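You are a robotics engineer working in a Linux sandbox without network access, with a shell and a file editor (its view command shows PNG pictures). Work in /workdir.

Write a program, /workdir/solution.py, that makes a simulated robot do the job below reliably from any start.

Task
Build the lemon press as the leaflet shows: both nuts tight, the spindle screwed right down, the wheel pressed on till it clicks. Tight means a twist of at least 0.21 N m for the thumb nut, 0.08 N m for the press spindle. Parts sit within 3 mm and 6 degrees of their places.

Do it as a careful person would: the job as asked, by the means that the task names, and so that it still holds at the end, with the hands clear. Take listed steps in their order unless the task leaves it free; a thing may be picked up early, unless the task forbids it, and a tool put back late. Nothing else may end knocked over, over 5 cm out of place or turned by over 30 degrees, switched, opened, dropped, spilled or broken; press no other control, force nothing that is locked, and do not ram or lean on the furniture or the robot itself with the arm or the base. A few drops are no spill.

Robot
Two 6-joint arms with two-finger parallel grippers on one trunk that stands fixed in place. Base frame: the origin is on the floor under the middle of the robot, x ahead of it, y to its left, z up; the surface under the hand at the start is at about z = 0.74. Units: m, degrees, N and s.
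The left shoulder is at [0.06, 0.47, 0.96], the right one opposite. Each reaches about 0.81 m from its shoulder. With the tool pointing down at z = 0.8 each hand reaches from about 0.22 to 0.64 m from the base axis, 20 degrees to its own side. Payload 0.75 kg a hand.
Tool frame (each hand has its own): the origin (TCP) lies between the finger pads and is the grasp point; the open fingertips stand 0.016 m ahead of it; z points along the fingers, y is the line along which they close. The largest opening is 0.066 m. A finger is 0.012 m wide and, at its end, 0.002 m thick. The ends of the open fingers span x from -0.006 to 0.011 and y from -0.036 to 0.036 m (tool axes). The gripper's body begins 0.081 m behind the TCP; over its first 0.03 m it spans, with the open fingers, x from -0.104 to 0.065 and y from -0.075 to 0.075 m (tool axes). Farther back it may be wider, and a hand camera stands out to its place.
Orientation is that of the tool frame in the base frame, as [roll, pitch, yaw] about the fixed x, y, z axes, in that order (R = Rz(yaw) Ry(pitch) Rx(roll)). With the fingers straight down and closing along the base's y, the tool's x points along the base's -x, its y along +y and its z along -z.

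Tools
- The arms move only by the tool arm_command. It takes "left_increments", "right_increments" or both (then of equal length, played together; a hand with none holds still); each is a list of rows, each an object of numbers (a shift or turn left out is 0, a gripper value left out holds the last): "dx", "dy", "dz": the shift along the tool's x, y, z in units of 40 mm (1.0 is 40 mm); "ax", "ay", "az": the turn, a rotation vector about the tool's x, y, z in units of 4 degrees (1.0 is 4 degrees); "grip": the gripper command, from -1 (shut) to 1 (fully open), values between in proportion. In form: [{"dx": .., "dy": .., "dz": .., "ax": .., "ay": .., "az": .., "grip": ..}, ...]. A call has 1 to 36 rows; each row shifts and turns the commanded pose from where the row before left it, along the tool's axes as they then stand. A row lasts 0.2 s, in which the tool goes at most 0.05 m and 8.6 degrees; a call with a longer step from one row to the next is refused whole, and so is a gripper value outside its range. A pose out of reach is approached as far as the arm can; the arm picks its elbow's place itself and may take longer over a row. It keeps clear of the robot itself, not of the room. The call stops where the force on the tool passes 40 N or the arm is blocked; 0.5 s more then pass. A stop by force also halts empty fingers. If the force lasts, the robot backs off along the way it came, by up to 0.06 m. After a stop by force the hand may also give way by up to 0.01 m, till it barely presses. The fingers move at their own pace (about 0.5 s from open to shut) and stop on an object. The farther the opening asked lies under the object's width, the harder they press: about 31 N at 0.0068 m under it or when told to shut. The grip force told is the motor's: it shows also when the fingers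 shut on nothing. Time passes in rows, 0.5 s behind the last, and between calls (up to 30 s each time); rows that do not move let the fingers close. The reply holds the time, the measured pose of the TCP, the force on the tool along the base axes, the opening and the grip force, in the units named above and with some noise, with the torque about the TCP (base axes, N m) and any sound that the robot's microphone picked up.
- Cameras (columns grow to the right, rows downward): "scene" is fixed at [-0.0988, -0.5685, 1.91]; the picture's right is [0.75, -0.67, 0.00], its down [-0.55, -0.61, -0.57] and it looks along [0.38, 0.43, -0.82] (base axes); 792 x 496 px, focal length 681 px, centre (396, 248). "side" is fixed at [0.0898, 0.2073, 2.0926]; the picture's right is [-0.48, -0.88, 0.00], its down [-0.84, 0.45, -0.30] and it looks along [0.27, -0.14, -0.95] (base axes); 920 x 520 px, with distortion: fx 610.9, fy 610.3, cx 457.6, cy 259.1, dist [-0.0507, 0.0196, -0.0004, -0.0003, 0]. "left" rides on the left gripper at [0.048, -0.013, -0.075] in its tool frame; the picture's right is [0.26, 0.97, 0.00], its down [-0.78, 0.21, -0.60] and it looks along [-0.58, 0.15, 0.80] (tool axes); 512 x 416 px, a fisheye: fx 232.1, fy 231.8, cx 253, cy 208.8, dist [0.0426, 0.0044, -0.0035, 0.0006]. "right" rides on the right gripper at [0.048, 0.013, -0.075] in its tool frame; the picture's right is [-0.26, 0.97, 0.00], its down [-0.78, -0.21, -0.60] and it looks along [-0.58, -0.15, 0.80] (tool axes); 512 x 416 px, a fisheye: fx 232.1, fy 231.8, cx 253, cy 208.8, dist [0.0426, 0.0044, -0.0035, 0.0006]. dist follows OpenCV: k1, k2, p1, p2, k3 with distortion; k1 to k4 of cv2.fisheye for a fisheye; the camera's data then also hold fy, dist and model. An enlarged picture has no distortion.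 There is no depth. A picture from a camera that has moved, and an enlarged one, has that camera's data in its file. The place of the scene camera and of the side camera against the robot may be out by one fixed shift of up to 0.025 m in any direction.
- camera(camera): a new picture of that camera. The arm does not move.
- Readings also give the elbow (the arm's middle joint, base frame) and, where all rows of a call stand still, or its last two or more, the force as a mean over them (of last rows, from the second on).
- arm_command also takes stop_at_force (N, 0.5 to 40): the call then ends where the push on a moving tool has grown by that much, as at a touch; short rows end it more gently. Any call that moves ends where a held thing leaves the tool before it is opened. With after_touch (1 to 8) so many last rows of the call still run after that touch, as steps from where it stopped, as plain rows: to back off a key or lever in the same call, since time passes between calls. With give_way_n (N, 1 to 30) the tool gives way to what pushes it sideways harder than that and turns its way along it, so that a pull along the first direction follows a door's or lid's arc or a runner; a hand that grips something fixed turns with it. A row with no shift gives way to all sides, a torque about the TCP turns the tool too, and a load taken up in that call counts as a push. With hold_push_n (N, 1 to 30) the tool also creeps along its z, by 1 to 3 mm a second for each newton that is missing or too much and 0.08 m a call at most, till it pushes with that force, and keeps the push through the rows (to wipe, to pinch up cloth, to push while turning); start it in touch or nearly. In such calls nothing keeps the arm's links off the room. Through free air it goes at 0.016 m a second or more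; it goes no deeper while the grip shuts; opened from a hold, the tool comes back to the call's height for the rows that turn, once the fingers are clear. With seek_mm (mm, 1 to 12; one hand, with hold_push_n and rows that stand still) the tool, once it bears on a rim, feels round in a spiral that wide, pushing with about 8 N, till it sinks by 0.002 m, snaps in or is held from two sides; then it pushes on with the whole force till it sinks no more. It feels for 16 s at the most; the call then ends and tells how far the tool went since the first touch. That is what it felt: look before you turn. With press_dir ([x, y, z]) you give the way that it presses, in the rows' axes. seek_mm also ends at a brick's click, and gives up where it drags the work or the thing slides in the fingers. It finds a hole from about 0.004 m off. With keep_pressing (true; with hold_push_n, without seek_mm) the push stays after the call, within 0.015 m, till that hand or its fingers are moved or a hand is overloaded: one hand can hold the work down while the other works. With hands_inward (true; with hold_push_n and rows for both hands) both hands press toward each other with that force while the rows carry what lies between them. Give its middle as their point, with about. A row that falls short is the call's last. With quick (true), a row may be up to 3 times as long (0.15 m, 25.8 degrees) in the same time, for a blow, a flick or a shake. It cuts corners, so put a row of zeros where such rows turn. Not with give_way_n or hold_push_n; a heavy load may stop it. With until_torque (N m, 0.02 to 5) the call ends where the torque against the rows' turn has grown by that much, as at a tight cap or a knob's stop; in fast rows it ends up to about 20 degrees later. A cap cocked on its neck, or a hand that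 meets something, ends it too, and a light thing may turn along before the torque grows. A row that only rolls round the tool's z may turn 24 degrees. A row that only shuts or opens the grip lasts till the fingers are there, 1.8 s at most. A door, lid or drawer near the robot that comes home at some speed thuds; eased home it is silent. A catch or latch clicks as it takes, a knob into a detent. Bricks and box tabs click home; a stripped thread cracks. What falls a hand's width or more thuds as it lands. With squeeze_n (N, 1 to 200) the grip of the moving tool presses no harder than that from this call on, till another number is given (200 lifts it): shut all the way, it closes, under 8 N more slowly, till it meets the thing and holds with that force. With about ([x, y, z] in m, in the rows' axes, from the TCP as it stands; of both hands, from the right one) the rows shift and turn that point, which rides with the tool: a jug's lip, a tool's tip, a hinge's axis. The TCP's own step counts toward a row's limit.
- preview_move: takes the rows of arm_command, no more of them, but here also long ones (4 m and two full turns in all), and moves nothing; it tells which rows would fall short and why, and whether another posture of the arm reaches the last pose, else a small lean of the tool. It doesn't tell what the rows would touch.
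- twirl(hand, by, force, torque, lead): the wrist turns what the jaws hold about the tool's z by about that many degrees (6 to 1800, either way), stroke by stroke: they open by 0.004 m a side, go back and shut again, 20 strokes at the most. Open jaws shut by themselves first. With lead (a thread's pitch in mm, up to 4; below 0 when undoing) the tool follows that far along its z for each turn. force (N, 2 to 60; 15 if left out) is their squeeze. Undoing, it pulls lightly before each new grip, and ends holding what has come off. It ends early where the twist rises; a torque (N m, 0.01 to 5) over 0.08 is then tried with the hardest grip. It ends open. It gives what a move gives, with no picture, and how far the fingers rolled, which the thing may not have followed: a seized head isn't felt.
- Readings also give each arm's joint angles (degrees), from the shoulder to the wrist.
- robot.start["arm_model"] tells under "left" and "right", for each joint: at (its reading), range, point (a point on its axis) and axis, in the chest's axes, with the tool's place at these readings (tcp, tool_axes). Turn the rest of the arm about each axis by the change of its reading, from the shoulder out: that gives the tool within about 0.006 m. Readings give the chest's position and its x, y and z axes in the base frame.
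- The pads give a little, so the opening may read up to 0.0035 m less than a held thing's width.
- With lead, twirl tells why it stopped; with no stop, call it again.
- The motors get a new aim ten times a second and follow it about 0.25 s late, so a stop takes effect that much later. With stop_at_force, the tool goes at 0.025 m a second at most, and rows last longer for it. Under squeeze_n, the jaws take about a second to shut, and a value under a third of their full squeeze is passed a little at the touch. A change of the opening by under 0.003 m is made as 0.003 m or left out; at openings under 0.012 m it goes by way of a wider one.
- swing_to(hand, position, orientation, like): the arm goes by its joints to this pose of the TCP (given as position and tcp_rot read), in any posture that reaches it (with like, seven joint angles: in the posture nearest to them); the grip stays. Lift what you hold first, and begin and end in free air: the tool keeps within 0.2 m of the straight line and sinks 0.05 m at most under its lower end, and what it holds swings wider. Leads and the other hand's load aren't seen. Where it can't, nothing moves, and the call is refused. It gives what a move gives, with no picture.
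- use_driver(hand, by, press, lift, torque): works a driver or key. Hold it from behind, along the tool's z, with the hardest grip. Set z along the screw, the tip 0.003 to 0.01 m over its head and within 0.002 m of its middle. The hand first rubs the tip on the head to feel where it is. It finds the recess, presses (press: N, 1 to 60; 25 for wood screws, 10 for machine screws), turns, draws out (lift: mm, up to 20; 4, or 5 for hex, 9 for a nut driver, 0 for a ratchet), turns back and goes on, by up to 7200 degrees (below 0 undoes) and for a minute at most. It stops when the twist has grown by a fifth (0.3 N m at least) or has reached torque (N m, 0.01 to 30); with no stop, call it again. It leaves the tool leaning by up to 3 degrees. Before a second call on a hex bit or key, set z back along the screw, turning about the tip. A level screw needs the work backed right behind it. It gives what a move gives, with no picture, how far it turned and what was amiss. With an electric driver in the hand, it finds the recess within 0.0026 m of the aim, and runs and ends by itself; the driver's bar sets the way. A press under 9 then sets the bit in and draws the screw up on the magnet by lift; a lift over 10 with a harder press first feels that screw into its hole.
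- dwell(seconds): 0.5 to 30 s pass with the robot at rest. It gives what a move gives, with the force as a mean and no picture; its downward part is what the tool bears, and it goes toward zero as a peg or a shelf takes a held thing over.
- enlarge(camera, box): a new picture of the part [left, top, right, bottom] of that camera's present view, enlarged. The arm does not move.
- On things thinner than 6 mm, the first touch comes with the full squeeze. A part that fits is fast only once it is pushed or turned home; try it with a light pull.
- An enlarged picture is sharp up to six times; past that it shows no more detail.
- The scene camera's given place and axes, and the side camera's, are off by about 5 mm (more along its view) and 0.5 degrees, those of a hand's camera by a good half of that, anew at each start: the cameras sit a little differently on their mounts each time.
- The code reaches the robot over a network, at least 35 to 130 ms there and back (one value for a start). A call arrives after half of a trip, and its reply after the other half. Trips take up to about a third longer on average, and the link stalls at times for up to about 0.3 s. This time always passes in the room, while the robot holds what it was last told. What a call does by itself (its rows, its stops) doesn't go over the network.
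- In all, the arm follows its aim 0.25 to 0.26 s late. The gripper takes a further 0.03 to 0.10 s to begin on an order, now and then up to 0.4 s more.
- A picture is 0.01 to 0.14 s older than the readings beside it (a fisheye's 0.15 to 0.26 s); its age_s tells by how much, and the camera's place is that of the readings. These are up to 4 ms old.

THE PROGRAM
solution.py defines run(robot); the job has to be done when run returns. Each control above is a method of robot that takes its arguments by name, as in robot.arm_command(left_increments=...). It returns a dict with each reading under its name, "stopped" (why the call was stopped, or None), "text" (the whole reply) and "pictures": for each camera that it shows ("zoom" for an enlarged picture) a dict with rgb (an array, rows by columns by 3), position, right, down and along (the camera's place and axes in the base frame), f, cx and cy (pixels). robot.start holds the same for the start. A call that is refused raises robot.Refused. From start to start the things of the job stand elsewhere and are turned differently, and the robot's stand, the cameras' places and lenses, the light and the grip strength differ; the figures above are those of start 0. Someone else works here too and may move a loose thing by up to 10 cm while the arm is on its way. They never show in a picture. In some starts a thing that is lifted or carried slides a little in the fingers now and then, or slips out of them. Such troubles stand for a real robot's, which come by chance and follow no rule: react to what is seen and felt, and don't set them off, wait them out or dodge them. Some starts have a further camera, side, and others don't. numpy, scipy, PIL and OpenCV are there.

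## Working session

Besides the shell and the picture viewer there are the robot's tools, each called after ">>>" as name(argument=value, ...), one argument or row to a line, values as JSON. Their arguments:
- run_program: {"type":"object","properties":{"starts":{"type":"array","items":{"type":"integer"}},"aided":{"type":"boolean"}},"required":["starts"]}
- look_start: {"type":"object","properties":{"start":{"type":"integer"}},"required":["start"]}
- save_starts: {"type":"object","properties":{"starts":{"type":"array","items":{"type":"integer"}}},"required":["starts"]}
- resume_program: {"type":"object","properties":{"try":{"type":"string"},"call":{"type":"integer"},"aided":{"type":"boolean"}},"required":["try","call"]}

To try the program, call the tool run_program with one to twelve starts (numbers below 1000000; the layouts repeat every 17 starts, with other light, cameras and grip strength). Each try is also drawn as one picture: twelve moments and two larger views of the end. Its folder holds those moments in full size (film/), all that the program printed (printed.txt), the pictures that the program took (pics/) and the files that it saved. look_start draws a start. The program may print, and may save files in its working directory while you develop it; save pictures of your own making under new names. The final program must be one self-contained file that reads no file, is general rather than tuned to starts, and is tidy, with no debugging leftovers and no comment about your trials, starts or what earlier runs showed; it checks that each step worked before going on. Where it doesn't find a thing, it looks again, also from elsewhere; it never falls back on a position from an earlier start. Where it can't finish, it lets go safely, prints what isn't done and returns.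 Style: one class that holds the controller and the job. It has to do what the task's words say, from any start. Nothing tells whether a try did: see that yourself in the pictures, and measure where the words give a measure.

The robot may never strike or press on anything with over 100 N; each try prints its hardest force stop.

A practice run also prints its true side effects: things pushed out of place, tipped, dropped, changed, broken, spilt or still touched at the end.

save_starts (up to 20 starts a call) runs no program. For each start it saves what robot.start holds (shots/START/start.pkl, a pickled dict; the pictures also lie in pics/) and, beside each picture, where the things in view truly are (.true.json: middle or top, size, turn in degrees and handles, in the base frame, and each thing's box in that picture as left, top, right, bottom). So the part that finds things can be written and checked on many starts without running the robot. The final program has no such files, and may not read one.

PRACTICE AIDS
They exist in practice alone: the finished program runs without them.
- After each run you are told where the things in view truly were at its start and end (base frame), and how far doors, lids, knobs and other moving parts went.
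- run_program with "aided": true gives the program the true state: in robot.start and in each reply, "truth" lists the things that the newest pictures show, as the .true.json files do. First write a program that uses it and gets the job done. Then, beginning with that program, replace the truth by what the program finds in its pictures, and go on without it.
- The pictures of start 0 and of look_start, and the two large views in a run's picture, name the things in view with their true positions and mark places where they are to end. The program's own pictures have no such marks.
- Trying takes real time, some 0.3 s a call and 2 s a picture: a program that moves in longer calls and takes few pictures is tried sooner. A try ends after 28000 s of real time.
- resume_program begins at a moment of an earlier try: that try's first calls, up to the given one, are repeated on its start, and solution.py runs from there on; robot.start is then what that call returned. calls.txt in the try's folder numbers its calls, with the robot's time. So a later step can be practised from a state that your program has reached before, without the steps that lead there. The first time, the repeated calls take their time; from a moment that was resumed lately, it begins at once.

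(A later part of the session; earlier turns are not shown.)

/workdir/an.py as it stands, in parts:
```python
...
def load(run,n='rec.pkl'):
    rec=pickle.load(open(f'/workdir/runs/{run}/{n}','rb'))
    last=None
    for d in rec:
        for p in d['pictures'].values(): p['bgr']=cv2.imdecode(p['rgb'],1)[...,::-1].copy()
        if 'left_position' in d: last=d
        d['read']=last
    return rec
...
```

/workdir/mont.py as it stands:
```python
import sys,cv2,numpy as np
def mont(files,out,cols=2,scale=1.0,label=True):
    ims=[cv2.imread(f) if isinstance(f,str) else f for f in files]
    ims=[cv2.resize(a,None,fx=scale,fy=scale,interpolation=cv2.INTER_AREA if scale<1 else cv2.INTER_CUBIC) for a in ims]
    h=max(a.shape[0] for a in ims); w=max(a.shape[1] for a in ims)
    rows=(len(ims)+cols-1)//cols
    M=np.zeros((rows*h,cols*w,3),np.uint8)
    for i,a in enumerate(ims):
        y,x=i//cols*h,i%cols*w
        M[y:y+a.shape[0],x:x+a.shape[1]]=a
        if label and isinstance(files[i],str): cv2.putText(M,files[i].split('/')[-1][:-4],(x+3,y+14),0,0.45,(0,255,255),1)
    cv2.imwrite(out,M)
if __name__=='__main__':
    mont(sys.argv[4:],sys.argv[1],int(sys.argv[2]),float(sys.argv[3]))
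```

```bash
cd /workdir && cat aims.py show.py | head -70; python3 aims.py 017_start4 left 439-446
```

```text
# reconstruct commanded joints from rows
from off import *
import sys
np.set_printoptions(precision=2,suppress=True,linewidth=200)
def aims(rec):
    out=[]; cmd={}
    def meas(d,s):
        T=shift(*np.multiply(d[s+'_position'],1000)); T[:3,:3]=Rotation.from_euler('xyz',d[s+'_tcp_rot'],degrees=True).as_matrix(); return T
    for d in rec:
        a=d['args']; o={}
        for s in BOTH:
            if s+'_position' not in d: continue
            if s not in cmd: cmd[s]=meas(d,s)
            if d['call']=='swing_to' and a['hand']==s:
                T=shift(*np.multiply(a['position'],1000)); T[:3,:3]=Rotation.from_euler('xyz',a['orientation'],degrees=True).as_matrix(); cmd[s]=T
            rows=a.get(s+'_increments',[])
            for r in rows: cmd[s]=cmd[s]@pose_of([r.get(k,0)*f for k,f in zip(('dx','dy','dz','ax','ay','az'),(40,40,40,4,4,4))])
            o[s]=(solve_joints(s,cmd[s]),solve_joints(s,meas(d,s)),len(rows),np.array(d[s+'_force']),np.array(d[s+'_ft_torque']),d[s+'_grip_width']*1e3,meas(d,s))
        out.append(o)
    return out
if __name__=='__main__':
    rec=pickle.load(open(f'runs/{sys.argv[1]}/rec.pkl','rb')); A=aims(rec); s=sys.argv[2]
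    for a in sys.argv[3:]:
        lo,hi=map(int,a.split('-')); pc=pm=None
        for k in range(lo,hi+1):
            if s in A[k]:
                c,m,n,f,t,w,T=A[k][s]
                if pc is not None: print(k,f"t{rec[k]['time_s']:.1f} n{n} daim",c-pc,'dq',m-pm,'lead',c-m,'F',f)
                pc,pm=c,m
        print()
# show.py run call... [-c x0,y0,x1,y1] [-o] : montage of looks with believed edges overlay
import sys,pickle,numpy as np,cv2
from mont import mont
run=sys.argv[1]; rec=pickle.load(open(f'runs/{run}/rec.pkl','rb')); A=sys.argv[2:]; crop=None; over=False; cols=4; sc=1
if '-c' in A: i=A.index('-c'); crop=list(map(int,A[i+1].split(','))); del A[i:i+2]
if '-s' in A: i=A.index('-s'); sc=float(A[i+1]); del A[i:i+2]
if '-n' in A: i=A.index('-n'); cols=int(A[i+1]); del A[i:i+2]
if '-o' in A: A.remove('-o'); over=True
if over:
    from core import *
    b=PressBuilder(Record(start=dict(rec[0])))
ims=[]
for a in A:
    lo,hi=(map(int,a.split('-')) if '-' in a else (int(a),int(a)))
    for k in range(lo,min(hi+1,len(rec))):
        for c,p in rec[k]['pictures'].items():
            rgb=cv2.imdecode(p['rgb'],1); im=cv2.resize(rgb[...,::-1],None,fx=sc,fy=sc,interpolation=cv2.INTER_CUBIC); im=np.clip(255*(im/255.)**.75,0,255).astype(np.uint8)
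            if over and 'belief' in rec[k]:
                B=rec[k]['belief']; cam=[T for kd,T in B if kd=='camera'][c=='right']
                for (kd,T),body in zip(B,b.bodies):
                    if body.shape is None or kd=='palm': continue
                    Q=place_points(invert(cam)@T,body.shape.points); Q=Q[unit(Q)[:,2]>.1]
                    for u in (b.project(p,Q)+.5)*sc-.5: cv2.circle(im,(int(u[0]*16),int(u[1]*16)),10,(255,0,255),-1,cv2.LINE_AA,4)
            if crop: im=im[int(crop[1]*sc):int(crop[3]*sc),int(crop[0]*sc):int(crop[2]*sc)].copy()
            cv2.putText(im,f'{k}{c[0]}',(3,16),0,.55,(0,255,255),2); ims.append(im)
mont(ims,'v/a.png',cols,1)
441 t656.2 n3 daim [-0.27  0.85  1.05  0.06 -1.6   0.16] dq [-0.08  0.35  0.49 -0.08 -1.15  0.2 ] lead [-0.11  0.04  0.16  0.21 -0.2  -0.04] F [ 0.6 -1.4  5.6]
442 t657.1 n1 daim [ 0.02  0.34  0.1   0.2   0.04 -0.13] dq [ 0.01  0.44 -0.    0.06  0.01 -0.01] lead [-0.1  -0.06  0.26  0.35 -0.17 -0.16] F [ 0.3 -0.5  4. ]
443 t658.9 n6 daim [ 0.    2.99  3.45 -0.17 -6.92 -0.06] dq [-0.49  2.28  3.05 -0.4  -7.44 -0.12] lead [ 0.39  0.65  0.66  0.58  0.35 -0.1 ] F [ 7.2 -4.7  9.4]
444 t659.7 n1 daim [ 0.53  0.95  0.6   0.58  0.6  -0.08] dq [-0.03  0.11 -0.04  0.02  0.13  0.27] lead [ 0.95  1.48  1.29  1.13  0.82 -0.45] F [10.6 -6.6 14.7]
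445 t662.1 n9 daim [-0.36 -7.92 -8.25 -0.61 11.27  0.2 ] dq [ 0.37 -3.62 -5.89  0.46 11.56  0.15] lead [ 0.22 -2.81 -1.07  0.06  0.52 -0.39] F [ 0.4  1.1 -3.9]
```

```bash
cd /workdir && sed -n 651,738p runs/017_start6/log.txt | grep -v "confirm \(base\|pan\)" | cut -c1-170; grep -h "lower L" runs/017_start{1,8}/log.txt | awk '{print $1,$5,$7,$8,$9,$10}' | tr '\n' ';' | cut -c1-2500
```

```text
===== fit_ram 512 t 688.6 real 1045 cpu 85
[512] plan ram -> <left cost 0.44 tilt 15/15 carry>  
[512 t689]> pick L ram .
 [512 t689]> close_in L ram .
  [514] travel L -> None miss [-0.5 -0.2  0.5] n2 
  [515] confirm ram -> True [-3.9  1.6  0.3  0.1  0.1  0.1] [0.85, [1.0, 0.82, 0.87]] 
  [517] confirm ram -> True [-0.5  0.2  0.3 -0.  -0.   0. ] [0.91, [1.0, 0.81, 0.86]] 
  [517] settle L -> None miss [ 0.1 -1.1  1.9] n0 
  [519] settle L -> None miss [ 0.7 -0.1 -0.9] n1 
  [520] set_grip L ->  open 26.8 f 33.3 
 [522] confirm ram -> True [-3.3 -0.2 -7.6  0.2 -1.   0. ] [0.45, 0.58, [1.0, 0.72, 0.87]] 
[522] plan ram -> <left cost 0.23 tilt 15/14 carry>  
[523] travel L -> None miss [ 2.5  1.1 -2.1] n1 cpu0.6
[524] confirm ram -> True [ 0.4  0.2 -3.4  0.4 -0.3 -0. ] [0.54, 0.6, [0.87, 0.67, 0.35]] 
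[524] confirm hoop -> True [ 0.3  0.2 -0.1  0.  -0.  -0. ] [0.79, [0.98, 0.89, 0.06]] 
[524 t709]> put_in L . [ 0.  0. 15. 45.  0.  0.]
 [524 t709]> line_up L . [ 0.  0. 15. 45.  0.  0.] (0,0)
  [526] confirm ram -> True [ 0.2 -0.1 -0.8 -0.3 -0.1 -0. ] [0.58, [0.87, 0.67, 0.25]] 
  [526] confirm hoop -> True [ 0.2  0.  -0.   0.  -0.   0. ] [0.79, [1.0, 0.9, 0.07]] 
  [530] settle L -> None miss [ 0.2  1.9 -4.4] n4 
 [532] lower L -> 0.00 miss [ 0.  -0.2  0. ] n2 
 [534] lower L -> 6.98 miss [ 0.8 -1.9  7. ] n2 
 TROUBLE put_in the ram sticks on its way in
[535 t723]> recover
 [536] confirm ram -> True [-1.2 -0.4 -5.4 -0.8  1.  -0. ] [0.48, 0.69, [0.93, 0.7, 0.21]] 
[536] plan ram -> <left cost 0.18 tilt 13/15 carry>  
[537] travel L -> None miss [-0.5  0.3 -4. ] n1 
[538] confirm ram -> True [-0.   0.2 -0.4  0.4  0.4  0. ] [0.61, [0.89, 0.72, 0.28]] 
[538] confirm hoop -> True [ 0.1 -0.2 -0.   0.  -0.   0. ] [0.77, [0.98, 0.87, 0.06]] 
[538 t725]> put_in L . [ 0.  0. 15. 45.  0.  0.]
 [538 t725]> line_up L . [ 0.  0. 15. 45.  0.  0.] (0,0)
  [540] confirm ram -> True [ 2.1  0.4 -1.7  0.5 -1.2 -0. ] [0.52, 0.82, [0.83, 0.75, 0.26]] 
  [540] confirm hoop -> True [ 0.1 -0.1 -0.   0.  -0.   0. ] [0.79, [0.99, 0.88, 0.07]] 
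  [544] settle L -> None miss [-1.2  1.1 -0.5] n4 
 [545] lower L -> 0.04 miss [-1.   1.1  0. ] n1 
 [547] lower L -> 2.33 miss [ 1.5 -1.6  2.3] n2 
 [548] set_grip L ->  open 37.6 f 0.1 
 [549 t740]> check_seat L ram .
  [550] confirm hoop -> True [-0.  0. -0.  0. -0. -0.] [0.75, [0.99, 0.9, 0.15]] 
  [550] confirm ram -> True [ 0.8 -0.8  2.6 -0.2  0.1  0. ] [0.67, [0.56, 0.61, 0.0]] 
  TROUBLE check_seat the ram is not seated
[550 t740]> recover
[550] plan ram -> <right cost 0.15 tilt 0/0 carry>  
[550 t740]> pick R ram .
 [552] travel L -> None miss [0.2 0.9 2.5] n2 
 [552 t746]> close_in R ram .
  [553] travel R -> None miss [-0.  -0.3 -0.3] n1 
  [554] confirm ram -> True [ 0.4 -0.1 -0.6  0.2  0.4  0. ] [0.56, [0.75, 0.58, 0.01]] 
  [556] confirm ram -> True [ 0.4 -0.1 -0.2  0.1 -0.   0. ] [0.55, [0.65, 0.58, 0.0]] 
  [556] settle R -> None miss [-0.3 -0.2  3.3] n0 
  [559] settle R -> None miss [-0.6 -0.3 -1.3] n2 
  [560] set_grip R ->  open 26.8 f 33.6 
 [562] confirm ram -> True [ 0.1 -1.1  0.3 -1.4 -0.3 -0. ] [0.71, [0.94, 0.79, 0.18]] 
[562] plan ram -> <right cost 0.15 tilt 1/1 carry>  
[563] travel R -> None miss [-0.2  0.3 -0.5] n1 
[564] confirm ram -> True [ 0.3  0.4 -0.2  0.5 -0.9  0. ] [0.62, [0.92, 0.78, 0.26]] 
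[564] confirm hoop -> True [-0.2  0.2 -0.  -0.  -0.   0. ] [0.86, [0.89, 0.83, 0.05]] 
[564 t762]> put_in R . [ 0.  0. 15. 45.  0.  0.]
 [564 t762]> line_up R . [ 0.  0. 15. 45.  0.  0.] (0,0)
  [566] confirm ram -> True [-0.1  1.2 -0.4  1.6  0.   0. ] [0.91, [0.93, 0.78, 0.2]] 
  [566] confirm hoop -> True [-0.3  0.1 -0.2 -0.  -0.1  0. ] [0.84, [0.87, 0.84, 0.06]] 
  [570] settle R -> None miss [-0.4 -0.2 -0.9] n4 
 [571] lower R -> -2.27 miss [ 0.1 -0.4 -2.3] n1 
 [573] lower R -> 2.00 miss [1.3 0.6 2. ] n2 
 [574] set_grip R ->  open 37.6 f 0.1 
 [575 t777]> check_seat R ram .
  [576] confirm hoop -> True [-0.2  0.1 -0.1 -0.  -0.1  0. ] [0.78, [0.84, 0.86, 0.1]] 
  [576] confirm ram -> True [ 0.3  1.4  0.7  0.1 -0.1 -0. ] [0.58, [0.77, 0.57, 0.0]] 
  [576] confirm ram -> True [ 0.2  1.5  0.1  0.  -0.  -0. ] [0.64, [0.77, 0.57, 0.0]] 
===== fit_tubes 576 t 776.8 real 1176 cpu 93
[37] 1.93 [2.3 0.3 1.9] n2;[39] 3.41 [2.4 0.3 3.4] n2;[150] -0.45 [ 0. 0.1 -0.5];[151] 1.77 [ 0.4 -0.2 1.8];[206] 5.41 [ 0.6 -1.1 5.4];[213] -1.85 [-0.7 0.5 -1.8] n1;[215] 2.27 [-0.2 0.2 2.3] n2;[234] 0.64 [-0.2 -0.1 0.6] n1;[236] 2.15 [-0.1 -0.2 2.1] n2;[256] 0.52 [0.3 0.3 0.5] n1;[258] 2.02 [ 0.7 -0.4 2.;[277] -0.04 [ 0.1 -0.8 -0.;[279] 2.47 [ 0.4 -1.4 2.5];[302] 0.15 [ 0.5 -0.2 0.2];[303] 1.85 [ 0.6 -0.3 1.9];[326] -0.43 [ 0.4 -0.3 -0.4];[327] 1.71 [ 0.5 -0.4 1.7];[349] 7.07 [ 1.2 -2.3 7.1];[356] -1.24 [-0.4 0. -1.2] n1;[358] 1.99 [-0.3 0.1 2. ];[380] -0.36 [-0.5 -0.4 -0.4] n1;[382] 1.86 [ 0.2 -1. 1.9];[404] -1.20 [-0.6 0. -1.2] n1;[406] 2.00 [-0.1 -0.3 2. ];[425] -2.14 [-0.5 -0.1 -2.1] n1;[427] 2.35 [-0.4 -0.5 2.4] n2;[448] -0.37 [-0. 0. -0.4] n1;[449] 1.13 [ 0. -0.3 1.1];[471] -1.86 [-0.7 -0.3 -1.9] n2;[473] 2.08 [ 1.7 -1.1 2.1];[571] 3.01 [0.4 0.1 3. ];[579] -0.27 [-0. 0.2 -0.3] n2;[581]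 2.22 [-0.1 0.6 2.2] n2;[43] 2.07 [2. 0.1 2.1] n2;[45] 3.36 [2.2 0.1 3.4] n2;[135] -0.48 [-0.8 1.4 -0.5] n1;[136] 1.93 [-0.6 1.3 1.9] n1;[188] -1.05 [-0.9 0.7 -1.1] n1;[190] 2.37 [ 1.4 -1.1 2.4];[212] -1.62 [-1.1 0.3 -1.6] n1;[214] 2.11 [-1.4 0. 2.1] n2;[234] -1.33 [-0.6 0.3 -1.3] n1;[236] 3.15 [ 0.2 -1. 3.2];[257] 8.22 [ 1.2 -2.4 8.2];[264] -0.37 [-0.2 1. -0.4] n1;[266] 2.46 [-0. 0.5 2.5] n2;[287] -1.11 [-0.3 0.5 -1.1] n1;[289] 2.00 [ 0.2 -0.1 2.;[311] -2.04 [-0. 0.5 -2. ];[313] 2.18 [ 0.7 -0.5 2.2];[335] -1.89 [-0.8 -0.2 -1.9] n1;[337] 2.20 [-0.1 -0.6 2.2] n2;[359] -2.20 [-0.8 0.1 -2.2] n1;[361] 3.31 [-0.9 -0.4 3.3] n2;[383] -1.26 [-0.9 -0.3 -1.3] n1;[385] 2.06 [-0.1 -0.8 2.1] n2;[406] -3.72 [-1.3 0.7 -3.7] n1;[407] 1.68 [0.1 0.1 1.7] n1;[428] 0.08 [0.9 0.8 0.1] n1;[429] 1.69 [1. 0.6 1.7] n1;[447] -0.72 [-0.4 -0.1 -0.7] n1;[449] 2.14 [ 1. -1.4 2.1];[551] 0.78 [0. 0.1 0.8] n1;[553] 2.29 [-0.4 0.2 2.3] n2;[826] 1.36 [0.1 0.5 1.4] n1;[827] 1.53 [-0.3 1. 1.5] n1;
```

```bash
cd /workdir && python3 show.py 017_start6 517 522 524 526 536 540 -o -c 100,60,420,400 -s 1.4 -n 3
```

```text
(no output)
```

View /workdir/v/a.png

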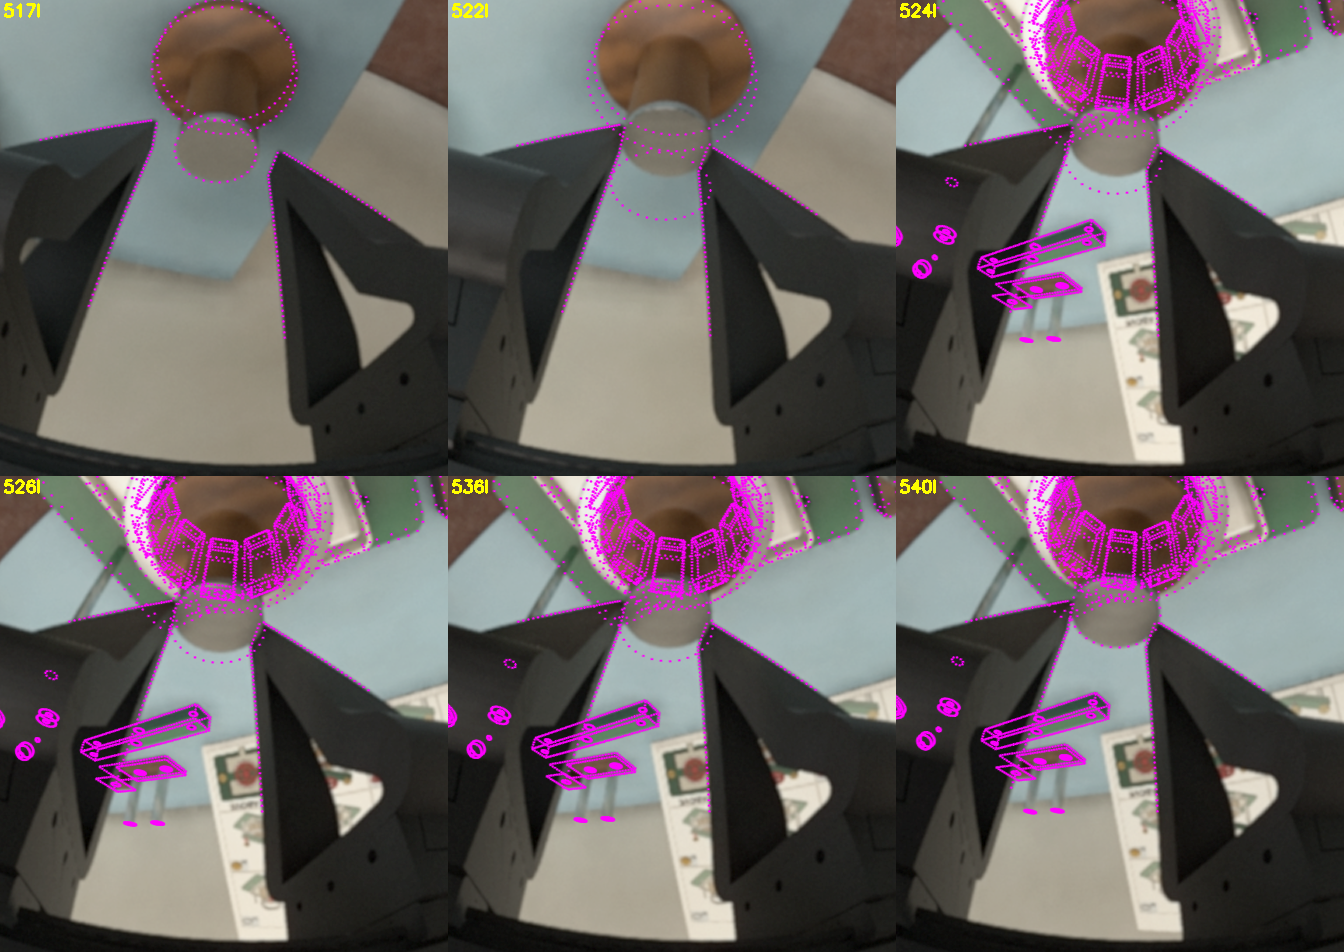

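```bash
cd /workdir && f=runs/017_start6/log.txt; sed -n '250,275p;412,432p;462,478p' $f | grep -v "confirm \(base\|pan\)" | cut -c1-150; echo ...; sed -n '802,845p' $f | grep -v "confirm \(base\|pan\)" | cut -c1-150
```

```text
  [230] settle L -> None miss [0.1 0.2 1. ] n3 
  [231] set_grip L ->  open 8.0 f 33.2 
 [233] confirm stave -> True [ 0.1  0.   0.1  0.2 -0.1 -0.2] [0.87, [0.71, 0.74, 0.0]] 
[233] plan stave -> <left cost 0.76 tilt 0/0 carry>  
[234] travel L -> None miss [ 0.3 -0.1 -0.5] n1 cpu0.7
[235] confirm stave -> True [ 0.6  0.2 -0.   0.1 -0.9 -0.1] [0.7, [0.85, 0.85, 0.0]] 
[235 t343]> put_in L . [-38.1 -12.4   3.  -72.    0.    0. ]
 [235 t343]> line_up L . [-38.1 -12.4   3.  -72.    0.    0. ] (0,0)
  [237] confirm stave -> True [ 0.1  0.1 -0.1 -0.  -0.  -0.2] [0.65, [0.85, 0.85, 0.0]] 
  [238] settle L -> None miss [-0.3 -0.6  0.5] n1 
 [239] lower L -> -0.13 miss [-0.5 -0.3 -0.1] n1 
 [241] lower L -> 5.90 miss [ 1.  -1.5  5.9] n2 
 TROUBLE put_in the stave sticks on its way in
[242 t351]> recover
 [243] confirm stave -> True [ 1.1 -0.2 -0.3 -0.5 -0.6  0.1] [0.78, [0.84, 0.87, 0.0]] 
[243] plan stave -> <left cost 0.55 tilt 2/2 carry>  
[244] travel L -> None miss [ 1.5 -0.2 -2. ] n1 
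[245] confirm stave -> True [ 0.1 -0.  -0.8 -0.1  0.4  0. ] [0.83, [0.86, 0.88, 0.0]] 
[245 t352]> put_in L . [-38.1 -12.4   3.  -72.    0.    0. ]
 [245 t352]> line_up L . [-38.1 -12.4   3.  -72.    0.    0. ] (0,0)
[351] plan stave -> <left cost 4.75 tilt 30/30 carry>  
[351 t493]> pick L stave .
 [351 t493]> close_in L stave .
  [353] travel L -> None miss [ 0.9 -1.1  1.1] n2 
  [354] confirm rack -> True [-0.1  0.3 -0.6  0.  -0.  -0.1] [0.81, [0.54, 0.86, 0.65]] 
  [354] confirm stave -> True [ 0.1  0.2  0.  -0.2  0.  -1.5] [0.68, [0.96, 0.87, 0.13]] 
  [356] confirm rack -> True [ 0.1 -0.  -0.2 -0.  -0.  -0. ] [0.82, [0.47, 0.86, 0.59]] 
  [356] confirm stave -> True [ 0.1 -0.   0.  -0.1 -0.  -0.3] [0.7, [0.87, 0.87, 0.21]] 
  [356] settle L -> None miss [ 0.8 -0.   1.4] n0 
  [361] settle L -> None miss [-0.1 -0.1 -2. ] n4 
  [362] set_grip L ->  open 8.0 f 33.0 
 [364] confirm stave -> True [-1.1  0.   0.6 -0.   0.7 -0.3] [0.81, [0.94, 0.85, 0.18]] 
[364] plan stave -> None  
[364 t512]> recover
 [365] confirm stave -> True [-0.4 -0.   0.7  0.1  0.3 -0.2] [0.79, [0.94, 0.84, 0.17]] 
[365] plan stave -> None  
[365 t512]> set_aside stave .
 [365] plan stave -> None  
 [365] plan stave -> None  
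 [365] plan stave -> None  
 [365] plan stave -> None  
[378 t529]> pick L stave .
 [378 t529]> close_in L stave .
  [380] travel L -> None miss [ 0.9 -0.2 -0.2] n2 
  [381] confirm stave -> True [-0.1 -0.3 -0.1  0.  -0.   0.3] [0.75, [0.99, 0.76, 0.43]] 
  [383] confirm stave -> True [-0.2 -0.1 -0.  -0.  -0.  -0.5] [0.77, [0.95, 0.74, 0.36]] 
  [383] settle L -> None miss [ 0.3 -0.9  2. ] n0 
  [387] settle L -> None miss [ 0.2 -1.1 -0. ] n3 
  [388] set_grip L ->  open 8.0 f 33.0 
 [390] confirm stave -> True [ 0.2 -0.2  0.5 -0.8 -0.4 -0.8] [0.81, [0.97, 0.8, 0.56]] 
[390] plan stave -> None  
[390 t542]> recover
 [391] confirm stave -> True [-0.1  0.   0.1 -0.  -0.1 -0.2] [0.79, [0.99, 0.82, 0.55]] 
[391] plan stave -> None  
[391 t542]> set_aside stave .
 [391] plan stave -> None  
 [391] plan stave -> None  
 [391] plan stave -> None  
...
===== fit_beam 620 t 844.1 real 1272 cpu 99
[620] plan beam -> <right cost 0.17 tilt 0/0 carry>  
[620 t844]> pick R beam .
 [620 t844]> close_in R beam .
  [622] travel R -> None miss [-1.3  1.  -1.5] n2 
  [623] confirm beam -> True [ 0.8 -0.   0.8 -0.1 -0.  -0.2] [1.0, [0.81, 0.91, 0.6]] 
  [625] confirm beam -> True [-0.1  0.5 -0.3  0.1  0.1 -0.1] [1.0, [0.79, 0.9, 0.31]] 
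  [625] settle R -> None miss [-0.1 -0.   1.8] n0 
  [626] settle R -> None miss [-0.1 -0.1  0.9] n0 
  [627] set_grip R ->  open 29.6 f 33.3 
 [629] confirm beam -> True [ 0.1  0.1  0.1 -0.  -0.  -0. ] [1.0, [0.7, 0.89, 0.24]] 
[629] plan beam -> <right cost 0.14 tilt 1/0 carry>  
TROUBLE travel the arm was stopped: stopped in row 14 (right hand): the held thing left the tool; the commanded pose is now the measured one
[630 t860]> recover
 [631 t860]> search beam
  [631 t860]> look_round [ 428.4 -128.4  770. ]
   [633] travel R -> None miss [1.1 0.7 0.2] n2 
   [635] travel R -> None miss [-0.  -0.1 -0.4] n1 
   [637] travel R -> None miss [0.7 0.2 4.6] n1 
  [638] confirm beam -> False [0. 0. 0. 0. 0. 0.] [0.0, 0.0] 
  [638] confirm beam -> False [0. 0. 0. 0. 0. 0.] [0.0, 0.0] 
  [638] confirm beam -> False [0. 0. 0. 0. 0. 0.] [0.0, 0.42] 
  [638] confirm beam -> False [0. 0. 0. 0. 0. 0.] [0.0, 0.0] 
  [638] confirm beam -> False [0. 0. 0. 0. 0. 0.] [0.0, 0.0] 
  [638] confirm beam -> False [0. 0. 0. 0. 0. 0.] [0.0, 0.0] 
  [638] find beam -> True [ 509.7 -175.4  740.    89.7    0.     0. ] cpu1.2
[638] plan beam -> <right cost 0.12 tilt 0/0 carry>  
[638 t874]> pick R beam .
 [638 t874]> close_in R beam .
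  [639] travel R -> None miss [-1.6  2.2 -1. ] n1 
  [640] confirm beam -> True [-0.3 -0.   0.3 -0.   0.  -0. ] [0.99, [0.8, 0.9, 0.61]] 
  [642] confirm beam -> True [-0.   0.2 -0.2  0.   0.   0. ] [0.99, [0.78, 0.89, 0.36]] 
  [642] settle R -> None miss [-0.3  2.  -0.2] n0 
  [647] settle R -> None miss [1.5 0.4 1. ] n4 
  [648] set_grip R ->  open 29.6 f 32.6 
 [650] confirm beam -> True [ 0.  -0.   0.3 -0.  -0.2 -0.1] [0.99, [0.69, 0.88, 0.26]] 
[650] plan beam -> <right cost 0.10 tilt 1/1 carry>  
[651] travel R -> None miss [ 0.2 -1.7 -5.5] n1 
[652] confirm beam -> True [ 0.  -0.  -0.2 -0.1 -0.2  0.1] [0.94, [0.61, 0.85, 0.18]] 
```

```bash
cd /workdir && sed -n '856,914p' runs/017_start4/log.txt | cut -c1-150; echo; sed -n '808,872p' runs/017_start8/log.txt | grep -v "confirm \(base\|pan\)"| cut -c1-150
```

```text
 [710] confirm base -> True [ 0.4 -0.8  0.4  0.  -0.   0.4] [0.86, [0.9, 0.72, 0.29]] 
 [710] confirm nut -> True [ 0.   0.1 -2.2 -0.   0.   0. ] [0.83, [0.98, 0.89, 0.89]] 
 [713] settle R -> None miss [ 0.3  0.5 -0. ] n3 
 [714] set_grip R ->  open 29.0 f 11.5 
 [714] take_thread R nut -> None z 126.8 tcp [ 0.1 -0.8 17.5] 
 [715] stroke R -> 0.05 wound 291 
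 [716] set_grip R ->  open 44.0 f 0.2 
 [718] confirm base -> True [ 0.1  0.4  0.1  0.  -0.   0. ] [0.83, [0.87, 0.72, 0.28]] 
 [718] confirm nut -> True [-0.1 -0.1 -1.2 -0.  -0.  -0. ] [0.84, [0.98, 0.89, 0.88]] 
 [718] settle R -> None miss [-0.3 -0.2  0.5] n0 
 [719] set_grip R ->  open 29.2 f 12.5 
 [719] take_thread R nut -> None z 125.7 tcp [-0.2 -0.3 18. ] 
 [720] stroke R -> 0.13 wound 179 
 [721] set_grip R ->  open 44.0 f 0.1 
 [724] confirm base -> True [ 1.2 -2.5  1.1 -0.2 -0.1 -0.8] [0.84, [0.82, 0.67, 0.4]] 
 [724] confirm nut -> False [0. 0. 0. 0. 0. 0.] [0.71, [0.0, 0.0, 0.0]] 
 [725] set_grip R ->  open 43.6 f 0.0 
 TROUBLE take_thread the nut is not on its thread
 [727] set_grip R ->  open 44.0 f 0.0 
[727 t1084]> recover
 [727 t1084]> search nut
  [727 t1084]> look_round [371.5 -45.5 770. ]
   [729] travel R -> None miss [-0.4  0.8  3.4] n2 
   [731] travel R -> None miss [-0.5  0.7 -0.8] n1 
   [733] travel R -> None miss [0.4 0.5 0.6] n1 
  [734] confirm base -> True [ 1.   1.8 -0.9 -0.  -0.1 -3.1] [0.51, 0.94, [0.77, 0.74, 0.42]] 
  [734] confirm base -> True [ 1.2 -0.1 -0.7 -0.  -0.1  0.1] [0.88, [0.91, 0.67, 0.45]] 
  [734] confirm base -> True [-0.5  0.4  0.5  0.1  0.1  0. ] [0.74, [0.95, 0.68, 0.61]] 
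  [734] confirm nut -> True [ 0.2  1.   1.  -0.6  1.1  0. ] [0.86, [0.96, 0.88, 0.55]] 
  [734] confirm nut -> True [ 0.2 -1.1 -3.1  0.3  0.7 -0. ] [0.89, [1.0, 0.93, 0.34]] 
  [734] confirm nut -> True [-1.2  2.2 -0.4 -1.3 -1.4  0.1] [0.98, [1.0, 0.83, 0.0]] 
[734 t1100]> screw_home nut .
 [734 t1100]> close_in R nut .
  [735] travel R -> None miss [-0.2  0.5  0.5] n1 
  [736] confirm base -> True [-0.2 -0.6  0.3 -0.1 -0.  -0.1] [0.82, [0.95, 0.71, 0.33]] 
  [736] confirm nut -> True [-0.7 -1.1  2.3 -0.5 -0.1 -0. ] [0.79, [1.0, 0.92, 0.34]] 
  [738] confirm base -> True [ 0.   0.1 -0.1 -0.  -0.  -0. ] [0.87, [0.91, 0.7, 0.3]] 
  [738] confirm nut -> True [ 0.2 -0.1  0.3  0.4  0.4  0. ] [0.84, [1.0, 0.9, 0.43]] 
  [738] settle R -> None miss [-0.   0.8  1.5] n0 
  [742] settle R -> None miss [ 0.4  0.5 -0.9] n3 
  [743] set_grip R ->  open 28.6 f 32.9 
 [744] set_grip R ->  open 43.6 f 0.1 
 [746] confirm base -> True [ 0.1 -0.   0.2  0.  -0.   0. ] [0.83, [0.8, 0.67, 0.26]] 
 [746] confirm nut -> True [ 0.1 -0.1  1.   0.2  0.4  0. ] [0.72, [0.99, 0.9, 0.47]] 
 [747] settle R -> None miss [0.3 0.1 0. ] n1 
 [748] set_grip R ->  open 29.2 f 11.7 
 [748] take_thread R nut -> None z 124.7 tcp [-0.6 -0.2 17.7] cpu0.8
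 [749] stroke R -> 0.13 wound 5 
 [750] set_grip R ->  open 44.4 f 0.0 
 [753] confirm base -> True [ 0.  -0.5 -0.1 -0.  -0.   0.2] [0.85, [0.79, 0.7, 0.26]] 
 [753] confirm nut -> True [ 0.1 -0.1 -0.2  0.3  0.3  0. ] [0.81, [0.94, 0.9, 0.53]] 
 [757] settle R -> None miss [ 0.2 -0.1 -2.9] n4 
 [758] set_grip R ->  open 28.8 f 32.8 
 [758] take_thread R nut -> None z 124.5 tcp [ 0.3  0.1 14.7] 
 [759] stroke R -> 0.33 wound 1 
 [760] stroke R -> 0.39 wound 3 
 [762] set_grip R ->  open 42.8 f 0.2 
 [763] set_grip R ->  open 42.8 f 0.1 
===== fit_spindle 764 t 1132.5 real 1747 cpu 115

 [709] confirm nut -> True [ 0.   0.1 -1.5 -0.   0.   0. ] [0.86, [0.87, 0.88, 0.62]] 
 [713] settle R -> None miss [ 0.2 -0.5 -2.4] n4 
 [714] set_grip R ->  open 29.2 f 11.6 
 [714] take_thread R nut -> None z 125.6 tcp [ 0.2 -0.8 15.3] 
 [715] stroke R -> 0.13 wound 155 
 [716] set_grip R ->  open 44.1 f 0.0 
 [719] confirm nut -> True [-0.  -0.2  0.2  0.   0.  -0. ] [0.8, [0.88, 0.89, 0.04]] 
 [723] settle R -> None miss [ 0.9 -0.6  0.1] n4 
 [724] set_grip R ->  open 24.5 f 29.6 
 [725] set_grip R ->  open 44.5 f 0.0 
 TROUBLE take_thread the fingers missed the nut
 [727] set_grip R ->  open 44.5 f 0.1 
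[727 t1115]> recover
[727 t1115]> screw_home nut .
 [727 t1115]> close_in R nut .
  [729] travel R -> None miss [-0.5 -0.2 -0.3] n2 
  [730] confirm nut -> False [0. 0. 0. 0. 0. 0.] [0.0] 
  TROUBLE close_in the nut is not where it was
 [731] set_grip R ->  open 44.5 f 0.1 
[731 t1119]> recover
 [731 t1119]> search nut
  [731 t1119]> look_round [322.2 -76.  770. ]
   [732] travel R -> None miss [ 0.7 -3.   1.2] n1 
   [734] travel R -> None miss [ 0.2 -0.5 -1.3] n1 
   [736] travel R -> None miss [ 0.3  0.9 -0.6] n1 
  [737] confirm nut -> True [-0.8  0.7  1.2 -1.3 -0.4  0. ] [0.86, [0.94, 0.88, 0.53]] 
  [737] confirm nut -> True [ 1.  -0.4 -2.9 -0.5  0.6 -0. ] [0.95, [1.0, 0.92, 0.3]] 
  [737] confirm nut -> True [-2.7 -0.1 -1.1  0.7 -2.2  0. ] [1.0, [1.0, 0.8, 0.0]] 
[737 t1133]> screw_home nut .
 [737 t1133]> close_in R nut .
  [738] travel R -> None miss [-0.4  0.3  0.3] n1 
  [739] confirm nut -> True [ 1.2 -1.2  2.5  0.9 -1.1 -0. ] [0.86, [1.0, 0.88, 0.29]] 
  [741] confirm nut -> True [-0.   0.1  0.5  0.4 -0.2 -0. ] [0.94, [0.92, 0.87, 0.41]] 
  [741] settle R -> None miss [ 0.8 -0.1  1. ] n0 
  [742] settle R -> None miss [ 0.1 -0.6  0.8] n0 
  [743] set_grip R ->  open 29.0 f 29.8 
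 [744] set_grip R ->  open 43.9 f 0.0 
 [746] confirm nut -> True [0.2 0.1 0.7 0.4 0.1 0. ] [0.94, [0.88, 0.88, 0.62]] 
 [750] settle R -> None miss [1.7 0.5 1.9] n4 
 [751] set_grip R ->  open 29.2 f 10.8 
 [751] take_thread R nut -> None z 124.5 tcp [ 0.3  1.7 19.6] cpu0.9
 [752] stroke R -> 0.13 wound 11 
 [753] set_grip R ->  open 44.3 f 0.1 
 [756] confirm nut -> True [0.4 0.2 0.2 0.3 0.2 0.1] [0.89, [0.87, 0.87, 0.75]] 
 [756] settle R -> None miss [ 0.4 -0.5 -0.2] n0 
 [757] set_grip R ->  open 29.0 f 29.2 
 [757] take_thread R nut -> None z 124.8 tcp [ 0.4  0.1 17.1] 
 [758] stroke R -> 0.19 wound 1 
 [759] stroke R -> 0.18 wound 3 
 [760] stroke R -> 0.28 wound 5 
 [761] stroke R -> 0.32 wound 7 
 [762] stroke R -> 0.40 wound 8 
 [764] set_grip R ->  open 42.7 f 0.1 
 [765] set_grip R ->  open 42.7 f 0.1 
===== fit_spindle 766 t 1164.8 real 1749 cpu 117
```

```bash
cd /workdir && python3 aims.py 017_start4 right 717-724; python3 aims.py 017_start8 right 713-724; python3 - <<'E'
import pickle
for r,ks in (('017_start4',(720,722,723)),('017_start8',(715,717,718))):
    rec=pickle.load(open(f'runs/{r}/rec.pkl','rb'))
    for k in ks: print(r,k,rec[k]['call'],rec[k].get('stopped'),rec[k].get('right_position'),rec[k].get('right_ft_torque'))
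E
python3 show.py 017_start4 718 724 734 -o -c 100,40,420,380 -s 1.3 -n 3
```

```text
719 t1073.6 n1 daim [0. 0. 0. 0. 0. 0.] dq [ 0.02 -0.    0.02  0.03 -0.12 -0.5 ] lead [ 0.02 -0.6  -0.41  0.01  0.19 -0.04] F [4.1 4.8 8.2]
720 t1076.2 n13 daim [  0.   0.   0.   0.   0. 290.] dq [  0.02   0.02   0.03   0.18   0.29 178.8 ] lead [ -0.01  -0.63  -0.44  -0.17  -0.11 111.15] F [ 0.2  0.5 -0.5]
721 t1077.2 n1 daim [0. 0. 0. 0. 0. 0.] dq [ 0.01  0.    0.03  0.   -0.36 -0.51] lead [ -0.02  -0.63  -0.47  -0.17   0.25 111.67] F [2.  3.8 0.6]
722 t1078.0 n0 daim [   0.01    0.63    0.44    0.17    0.11 -111.15] dq [-0.01  0.31  0.19 -0.02  0.32  0.4 ] lead [-0.   -0.32 -0.23  0.02  0.04  0.11] F [-2.7 -4.6  1.5]
723 t1080.2 n8 daim [   0.      0.      0.     -0.     -0.   -179.03] dq [  -1.96    0.12   -0.05   -1.67   -0.84 -176.66] lead [ 1.95 -0.44 -0.18  1.69  0.87 -2.26] F [14.9  1.3  1.1]

714 t1099.0 n1 daim [0. 0. 0. 0. 0. 0.] dq [ 0.09 -0.03  0.02  0.06  0.09  0.07] lead [-0.1  -0.49 -0.23  0.15  0.15 -0.26] F [-1.2 -2.4  0.2]
715 t1101.7 n13 daim [  0.   0.   0.   0.   0. 290.] dq [  0.03   0.08   0.11   0.01   0.66 153.49] lead [ -0.14  -0.57  -0.35   0.14  -0.52 136.25] F [-0.3 -1.4 -0.9]
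716 t1102.7 n1 daim [0. 0. 0. 0. 0. 0.] dq [-0.09  0.05 -0.15  0.16 -0.24 -1.56] lead [ -0.04  -0.62  -0.2   -0.02  -0.27 137.81] F [-0.7 -0.4 -1.1]
717 t1103.5 n0 daim [   0.14    0.57    0.35   -0.14    0.52 -136.25] dq [0.01 0.22 0.07 0.01 0.34 1.4 ] lead [ 0.08 -0.26  0.08 -0.17 -0.1   0.16] F [0.  0.2 1.7]
718 t1105.5 n7 daim [   0.      0.      0.     -0.     -0.   -154.36] dq [  -1.88    0.12    0.03   -1.92   -1.27 -151.96] lead [ 1.96 -0.39  0.05  1.75  1.17 -2.24] F [14.8  0.5  2.2]
720 t1107.1 n3 daim [ 0.07 -3.03  0.    2.55  1.98 -0.64] dq [ 2.   -0.82  0.07  3.76  2.75 -2.23] lead [ 0.04 -2.6  -0.02  0.54  0.41 -0.66] F [ 2.9  5.  -1.2]
721 t1108.3 n3 daim [-0.    0.   -0.   -1.88 -1.66 -0.09] dq [ 0.15 -0.09  0.08 -1.12 -0.96 -0.41] lead [-0.11 -2.51 -0.1  -0.22 -0.29 -0.34] F [ 3.2  4.  -1.6]
722 t1109.5 n3 daim [ 0.    0.    0.   -0.53 -0.15  1.01] dq [-0.03 -0.12  0.12 -0.47 -0.44  0.16] lead [-0.08 -2.38 -0.22 -0.28 -0.01  0.51] F [ 3.2  4.8 -0.8]
723 t1110.7 n3 daim [0.   0.   0.   0.   0.   0.39] dq [-0.   -0.1   0.15 -0.34 -0.09  0.54] lead [-0.08 -2.29 -0.37  0.06  0.08  0.36] F [ 1.   0.4 -2.1]
724 t1111.7 n1 daim [0. 0. 0. 0. 0. 0.] dq [ 0.16  0.08 -0.18  0.18 -0.14  0.37] lead [-0.23 -2.36 -0.19 -0.12  0.22 -0.02] F [ 2.9  6.7 -2.8]

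017_start4 720 arm_command stopped in row 9 (right hand): the torque grew by the amount asked; the commanded pose is now the measured one [0.372, -0.04, 0.8865] [0.01, 0.09, -0.1]
017_start4 722 swing_to None [0.3712, -0.0411, 0.8824] [0.15, -0.11, 0.0]
017_start4 723 arm_command None [0.3919, -0.0534, 0.8811] [-0.21, -0.07, -0.4]
017_start8 715 arm_command stopped in row 9 (right hand): the torque grew by the amount asked; the commanded pose is now the measured one [0.3255, -0.073, 0.8816] [-0.14, 0.09, -0.1]
017_start8 717 swing_to None [0.3255, -0.0733, 0.8798] [0.07, -0.03, 0.0]
017_start8 718 arm_command None [0.3456, -0.0822, 0.8791] [-0.04, -0.02, -0.32]
```

View /workdir/v/a.png

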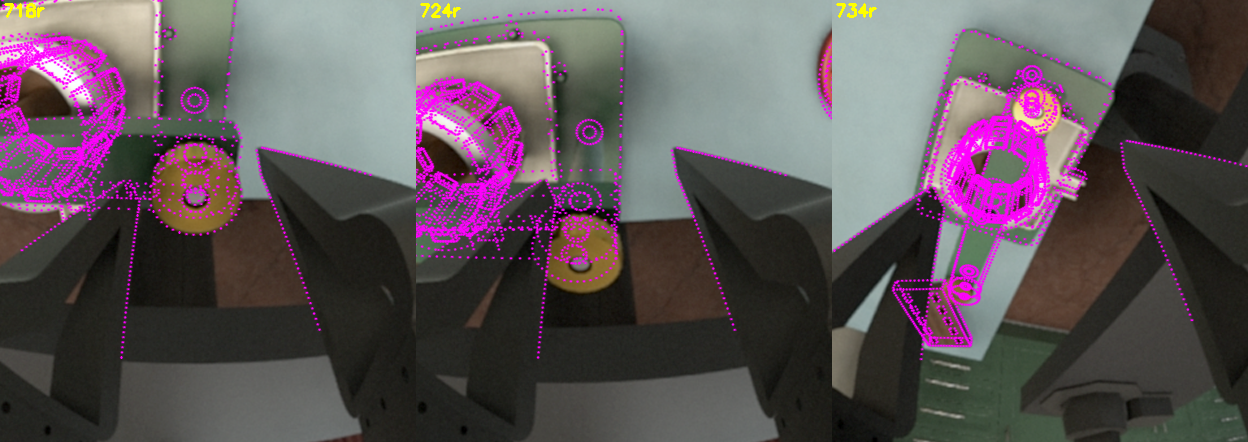

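```bash
cd /workdir && f=runs/017_start6/log.txt; sed -n '1093,1260p' $f | grep -v "confirm \(base\|pan\|beam\)\|set_grip\|settle L\|plan sp" | cut -c1-140
```

```text
===== fit_spindle 910 t 1271.8 real 1901 cpu 123
[910 t1272]> pick R spindle .
 [910 t1272]> close_in R spindle .
  [912] travel R -> None miss [ 1.1  1.5 -0.6] n2 
  [913] confirm spindle -> True [ 1.5 -1.5 -0.3 -6.2  0.1 -0.2] [0.55, 0.83, [1.0, 0.84, 0.81]] 
  [915] confirm spindle -> True [-0.   0.6  0.2  0.3 -0.   0. ] [0.84, [1.0, 0.82, 0.77]] 
  [915] settle R -> None miss [ 0.4 -0.7  1.4] n0 
  [920] settle R -> None miss [-0.1 -1.  -0.7] n4 
 [923] confirm spindle -> True [-0.5  0.2  0.8 -0.5  0.1  0. ] [0.9, [0.84, 0.82, 0.87]] 
TROUBLE travel the arm was stopped: stopped in row 6 (right hand): the held thing left the tool; the commanded pose is now the measured one
[924 t1290]> recover
 [925 t1290]> search spindle
  [925 t1290]> look_round [ 515.2 -422.5  770. ]
   [927] travel R -> None miss [-0.4  0.1  0.1] n2 
   [929] travel R -> None miss [ 0.3 -0.5  1.6] n1 
   [931] travel R -> None miss [-0.3 -1.5 -2.4] n1 
  [932] confirm spindle -> False [0. 0. 0. 0. 0. 0.] [0.0, 0.0] 
  [932] confirm spindle -> False [0. 0. 0. 0. 0. 0.] [0.0, 0.0] 
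  [932] confirm spindle -> False [0. 0. 0. 0. 0. 0.] [0.0, 0.0] 
  [932] find spindle -> True [ 522.4 -448.8  753.8  -90.1   80.5    4. ] cpu0.9
[932 t1303]> pick R spindle .
 [932 t1303]> close_in R spindle .
  [933] travel R -> None miss [ 0.9 -0.8 -1.8] n1 
  [934] confirm spindle -> True [ 0.4  0.1  0.3 -0.2 -0.  -0. ] [0.79, [1.0, 0.8, 0.87]] 
  [936] confirm spindle -> True [ 0.2 -0.2  0.  -0.4 -0.  -0. ] [0.83, [1.0, 0.8, 0.83]] 
  [936] settle R -> None miss [-0.2 -0.7  0.6] n0 
  [937] settle R -> None miss [-0.1 -0.   1.3] n0 
 [940] confirm spindle -> True [ 0.1  0.   0.1  0.3  0.1 -0. ] [0.88, [0.88, 0.79, 0.86]] 
[941] travel R -> None miss [ 1.6 -1.1 -3.8] n1 
[942] confirm spindle -> True [-0.4  0.1  0.  -0.1  0.3  0. ] [0.8, [0.91, 0.88, 0.11]] 
[942 t1318]> offer R . [346.1   0.  945.   90.   45.   -0. ]
[942 t1318]> pick L spindle .
 [942 t1318]> close_in L spindle .
  [944] travel L -> None miss [-0.8  1.4  1.7] n2 
  [945] confirm spindle -> True [-1.6 -1.2 -0.5  0.2 -1.6 -0.1] [0.79, [0.94, 0.71, 0.51]] 
  [947] confirm spindle -> True [-0.  -0.1 -0.5  0.  -1.1  0. ] [0.81, [0.94, 0.74, 0.51]] 
 [956] travel R -> None miss [ 1.2 -1.   2.4] n2 
 [957] confirm spindle -> True [ 0.  -0.3 -0.3 -0.  -1.  -0. ] [0.87, [0.88, 0.78, 0.41]] 
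[958] travel L -> None miss [-1.   0.7 -2.8] n1 
[959] confirm spindle -> True [-0.2 -0.4 -0.6 -1.   0.1 -0. ] [0.78, [0.75, 0.79, 0.38]] 
[959 t1344]> start_thread L . [   0.     0.   140.8 -165.     0.     0. ]
 [960] travel L -> None miss [-0.1 -0.5  0.5] n1 
 [961] confirm spindle -> True [ 0.1 -0.  -0.4  0.1 -0.9  0. ] [0.79, [0.63, 0.75, 0.18]] 
 [961 t1351]> line_up L . [  0.    0.  140.8  -5.1   0.    0. ] (0,0)
  [963] confirm spindle -> True [ 0.3  0.1 -0.   0.4 -0.8  0. ] [0.86, [0.59, 0.72, 0.23]] 
 [967] lower L -> 1.38 miss [-1.  -0.2  1.4] n1 
 [969] lower L -> 15.79 miss [-0.8 -2.9 15.8] n2 
 [971] confirm spindle -> True [-0.4  0.1  0.3  0.2  0.2  0. ] [0.76, [0.54, 0.72, 0.0]] 
[973 t1367]> screw_home spindle .
 [975] confirm spindle -> True [ 0.4  0.1 -7.1 -0.1  0.1 -0. ] [0.7, [0.43, 0.63, 0.06]] 
 [980] take_thread L spindle -> None z 140.1 tcp [ 1.2 -0.3 20.1] 
 [981] stroke L -> 0.00 wound 289 
 [984] confirm spindle -> True [-0.2  0.  -0.5 -0.   0.   0. ] [0.65, [0.41, 0.55, 0.0]] 
 [986] take_thread L spindle -> None z 139.6 tcp [-0.6 -0.8 15.3] 
 [987] stroke L -> 0.02 wound 289 
 [990] confirm spindle -> True [ 0.1 -0.1 -1.6  0.   0.  -0. ] [0.78, [0.43, 0.64, 0.0]] 
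 [993] take_thread L spindle -> None z 137.9 tcp [-0.5  0.3 17.5] 
 [994] stroke L -> 0.01 wound 289 
 [997] confirm spindle -> True [ 0.2 -0.1  0.7 -0.   0.1 -0. ] [0.62, [0.46, 0.58, 0.0]] 
 [1002] take_thread L spindle -> None z 138.6 tcp [-0.1  0.1 15.9] 
 [1003] stroke L -> 0.00 wound 289 
 [1006] confirm spindle -> True [ 0.1  0.1 -0.2 -0.   0.  -0. ] [0.69, [0.44, 0.59, 0.0]] 
 [1011] take_thread L spindle -> None z 138.3 tcp [-0.  -0.1 17.4] 
 [1012] stroke L -> 0.03 wound 290 
 [1015] confirm spindle -> True [ 0.1  0.1  0.6 -0.   0.  -0. ] [0.74, [0.43, 0.58, 0.0]] 
 [1020] take_thread L spindle -> None z 138.8 tcp [ 0.7  0.1 18.8] 
 [1021] stroke L -> 0 wound 289 
 [1024] confirm spindle -> True [-0.2  0.1 -0.1 -0.  -0.   0. ] [0.64, [0.47, 0.55, 0.0]] 
 [1029] take_thread L spindle -> None z 138.7 tcp [-0.1 -1.  16.3] 
 [1030] stroke L -> 0.00 wound 289 
 [1033] confirm spindle -> True [-0.1 -0.   1.4 -0.  -0.   0. ] [0.79, [0.52, 0.58, 0.01]] 
 [1038] take_thread L spindle -> None z 140.1 tcp [-0.3 -0.2 17.1] 
 [1039] stroke L -> 0 wound 289 
 [1042] confirm spindle -> True [ 0.1  0.2 -1.  -0.   0.  -0. ] [0.71, [0.42, 0.57, 0.0]] 
 [1047] take_thread L spindle -> None z 139.2 tcp [-0.2  0.5 17.4] 
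 [1048] stroke L -> 0 wound 289 
 [1051] confirm spindle -> True [ 0.1  0.  -0.6 -0.   0.  -0. ] [0.75, [0.48, 0.57, 0.0]] 
 [1056] take_thread L spindle -> None z 138.5 tcp [ 0.7  0.3 20.2] 
 [1057] stroke L -> 0.03 wound 289 
 [1060] confirm spindle -> True [-0.1  0.   0.2 -0.  -0.   0. ] [0.65, [0.49, 0.52, 0.0]] 
 [1065] take_thread L spindle -> None z 138.7 tcp [ 1.  -0.1 17.6] 
 [1066] stroke L -> 0.04 wound 290 
 [1069] confirm spindle -> True [-0.   0.1  0.3 -0.  -0.   0. ] [0.73, [0.46, 0.55, 0.0]] 
 [1072] take_thread L spindle -> None z 139.0 tcp [ 0.3  0.2 17.4] 
 [1073] stroke L -> 0.02 wound 290 
 TROUBLE screw_home the spindle does not come to its stop
[1074 t1534]> recover
[1074 t1534]> screw_home spindle .
 [1076] confirm spindle -> True [ 0.   0.   0.3 -0.   0.  -0. ] [0.64, [0.45, 0.57, 0.0]] 
 [1081] take_thread L spindle -> None z 139.4 tcp [ 0.2 -0.4 17.6] 
 [1082] stroke L -> 0 wound 290 
 [1085] confirm spindle -> False [0. 0. 0. 0. 0. 0.] [0.53] 
 TROUBLE take_thread the spindle is not on its thread
```

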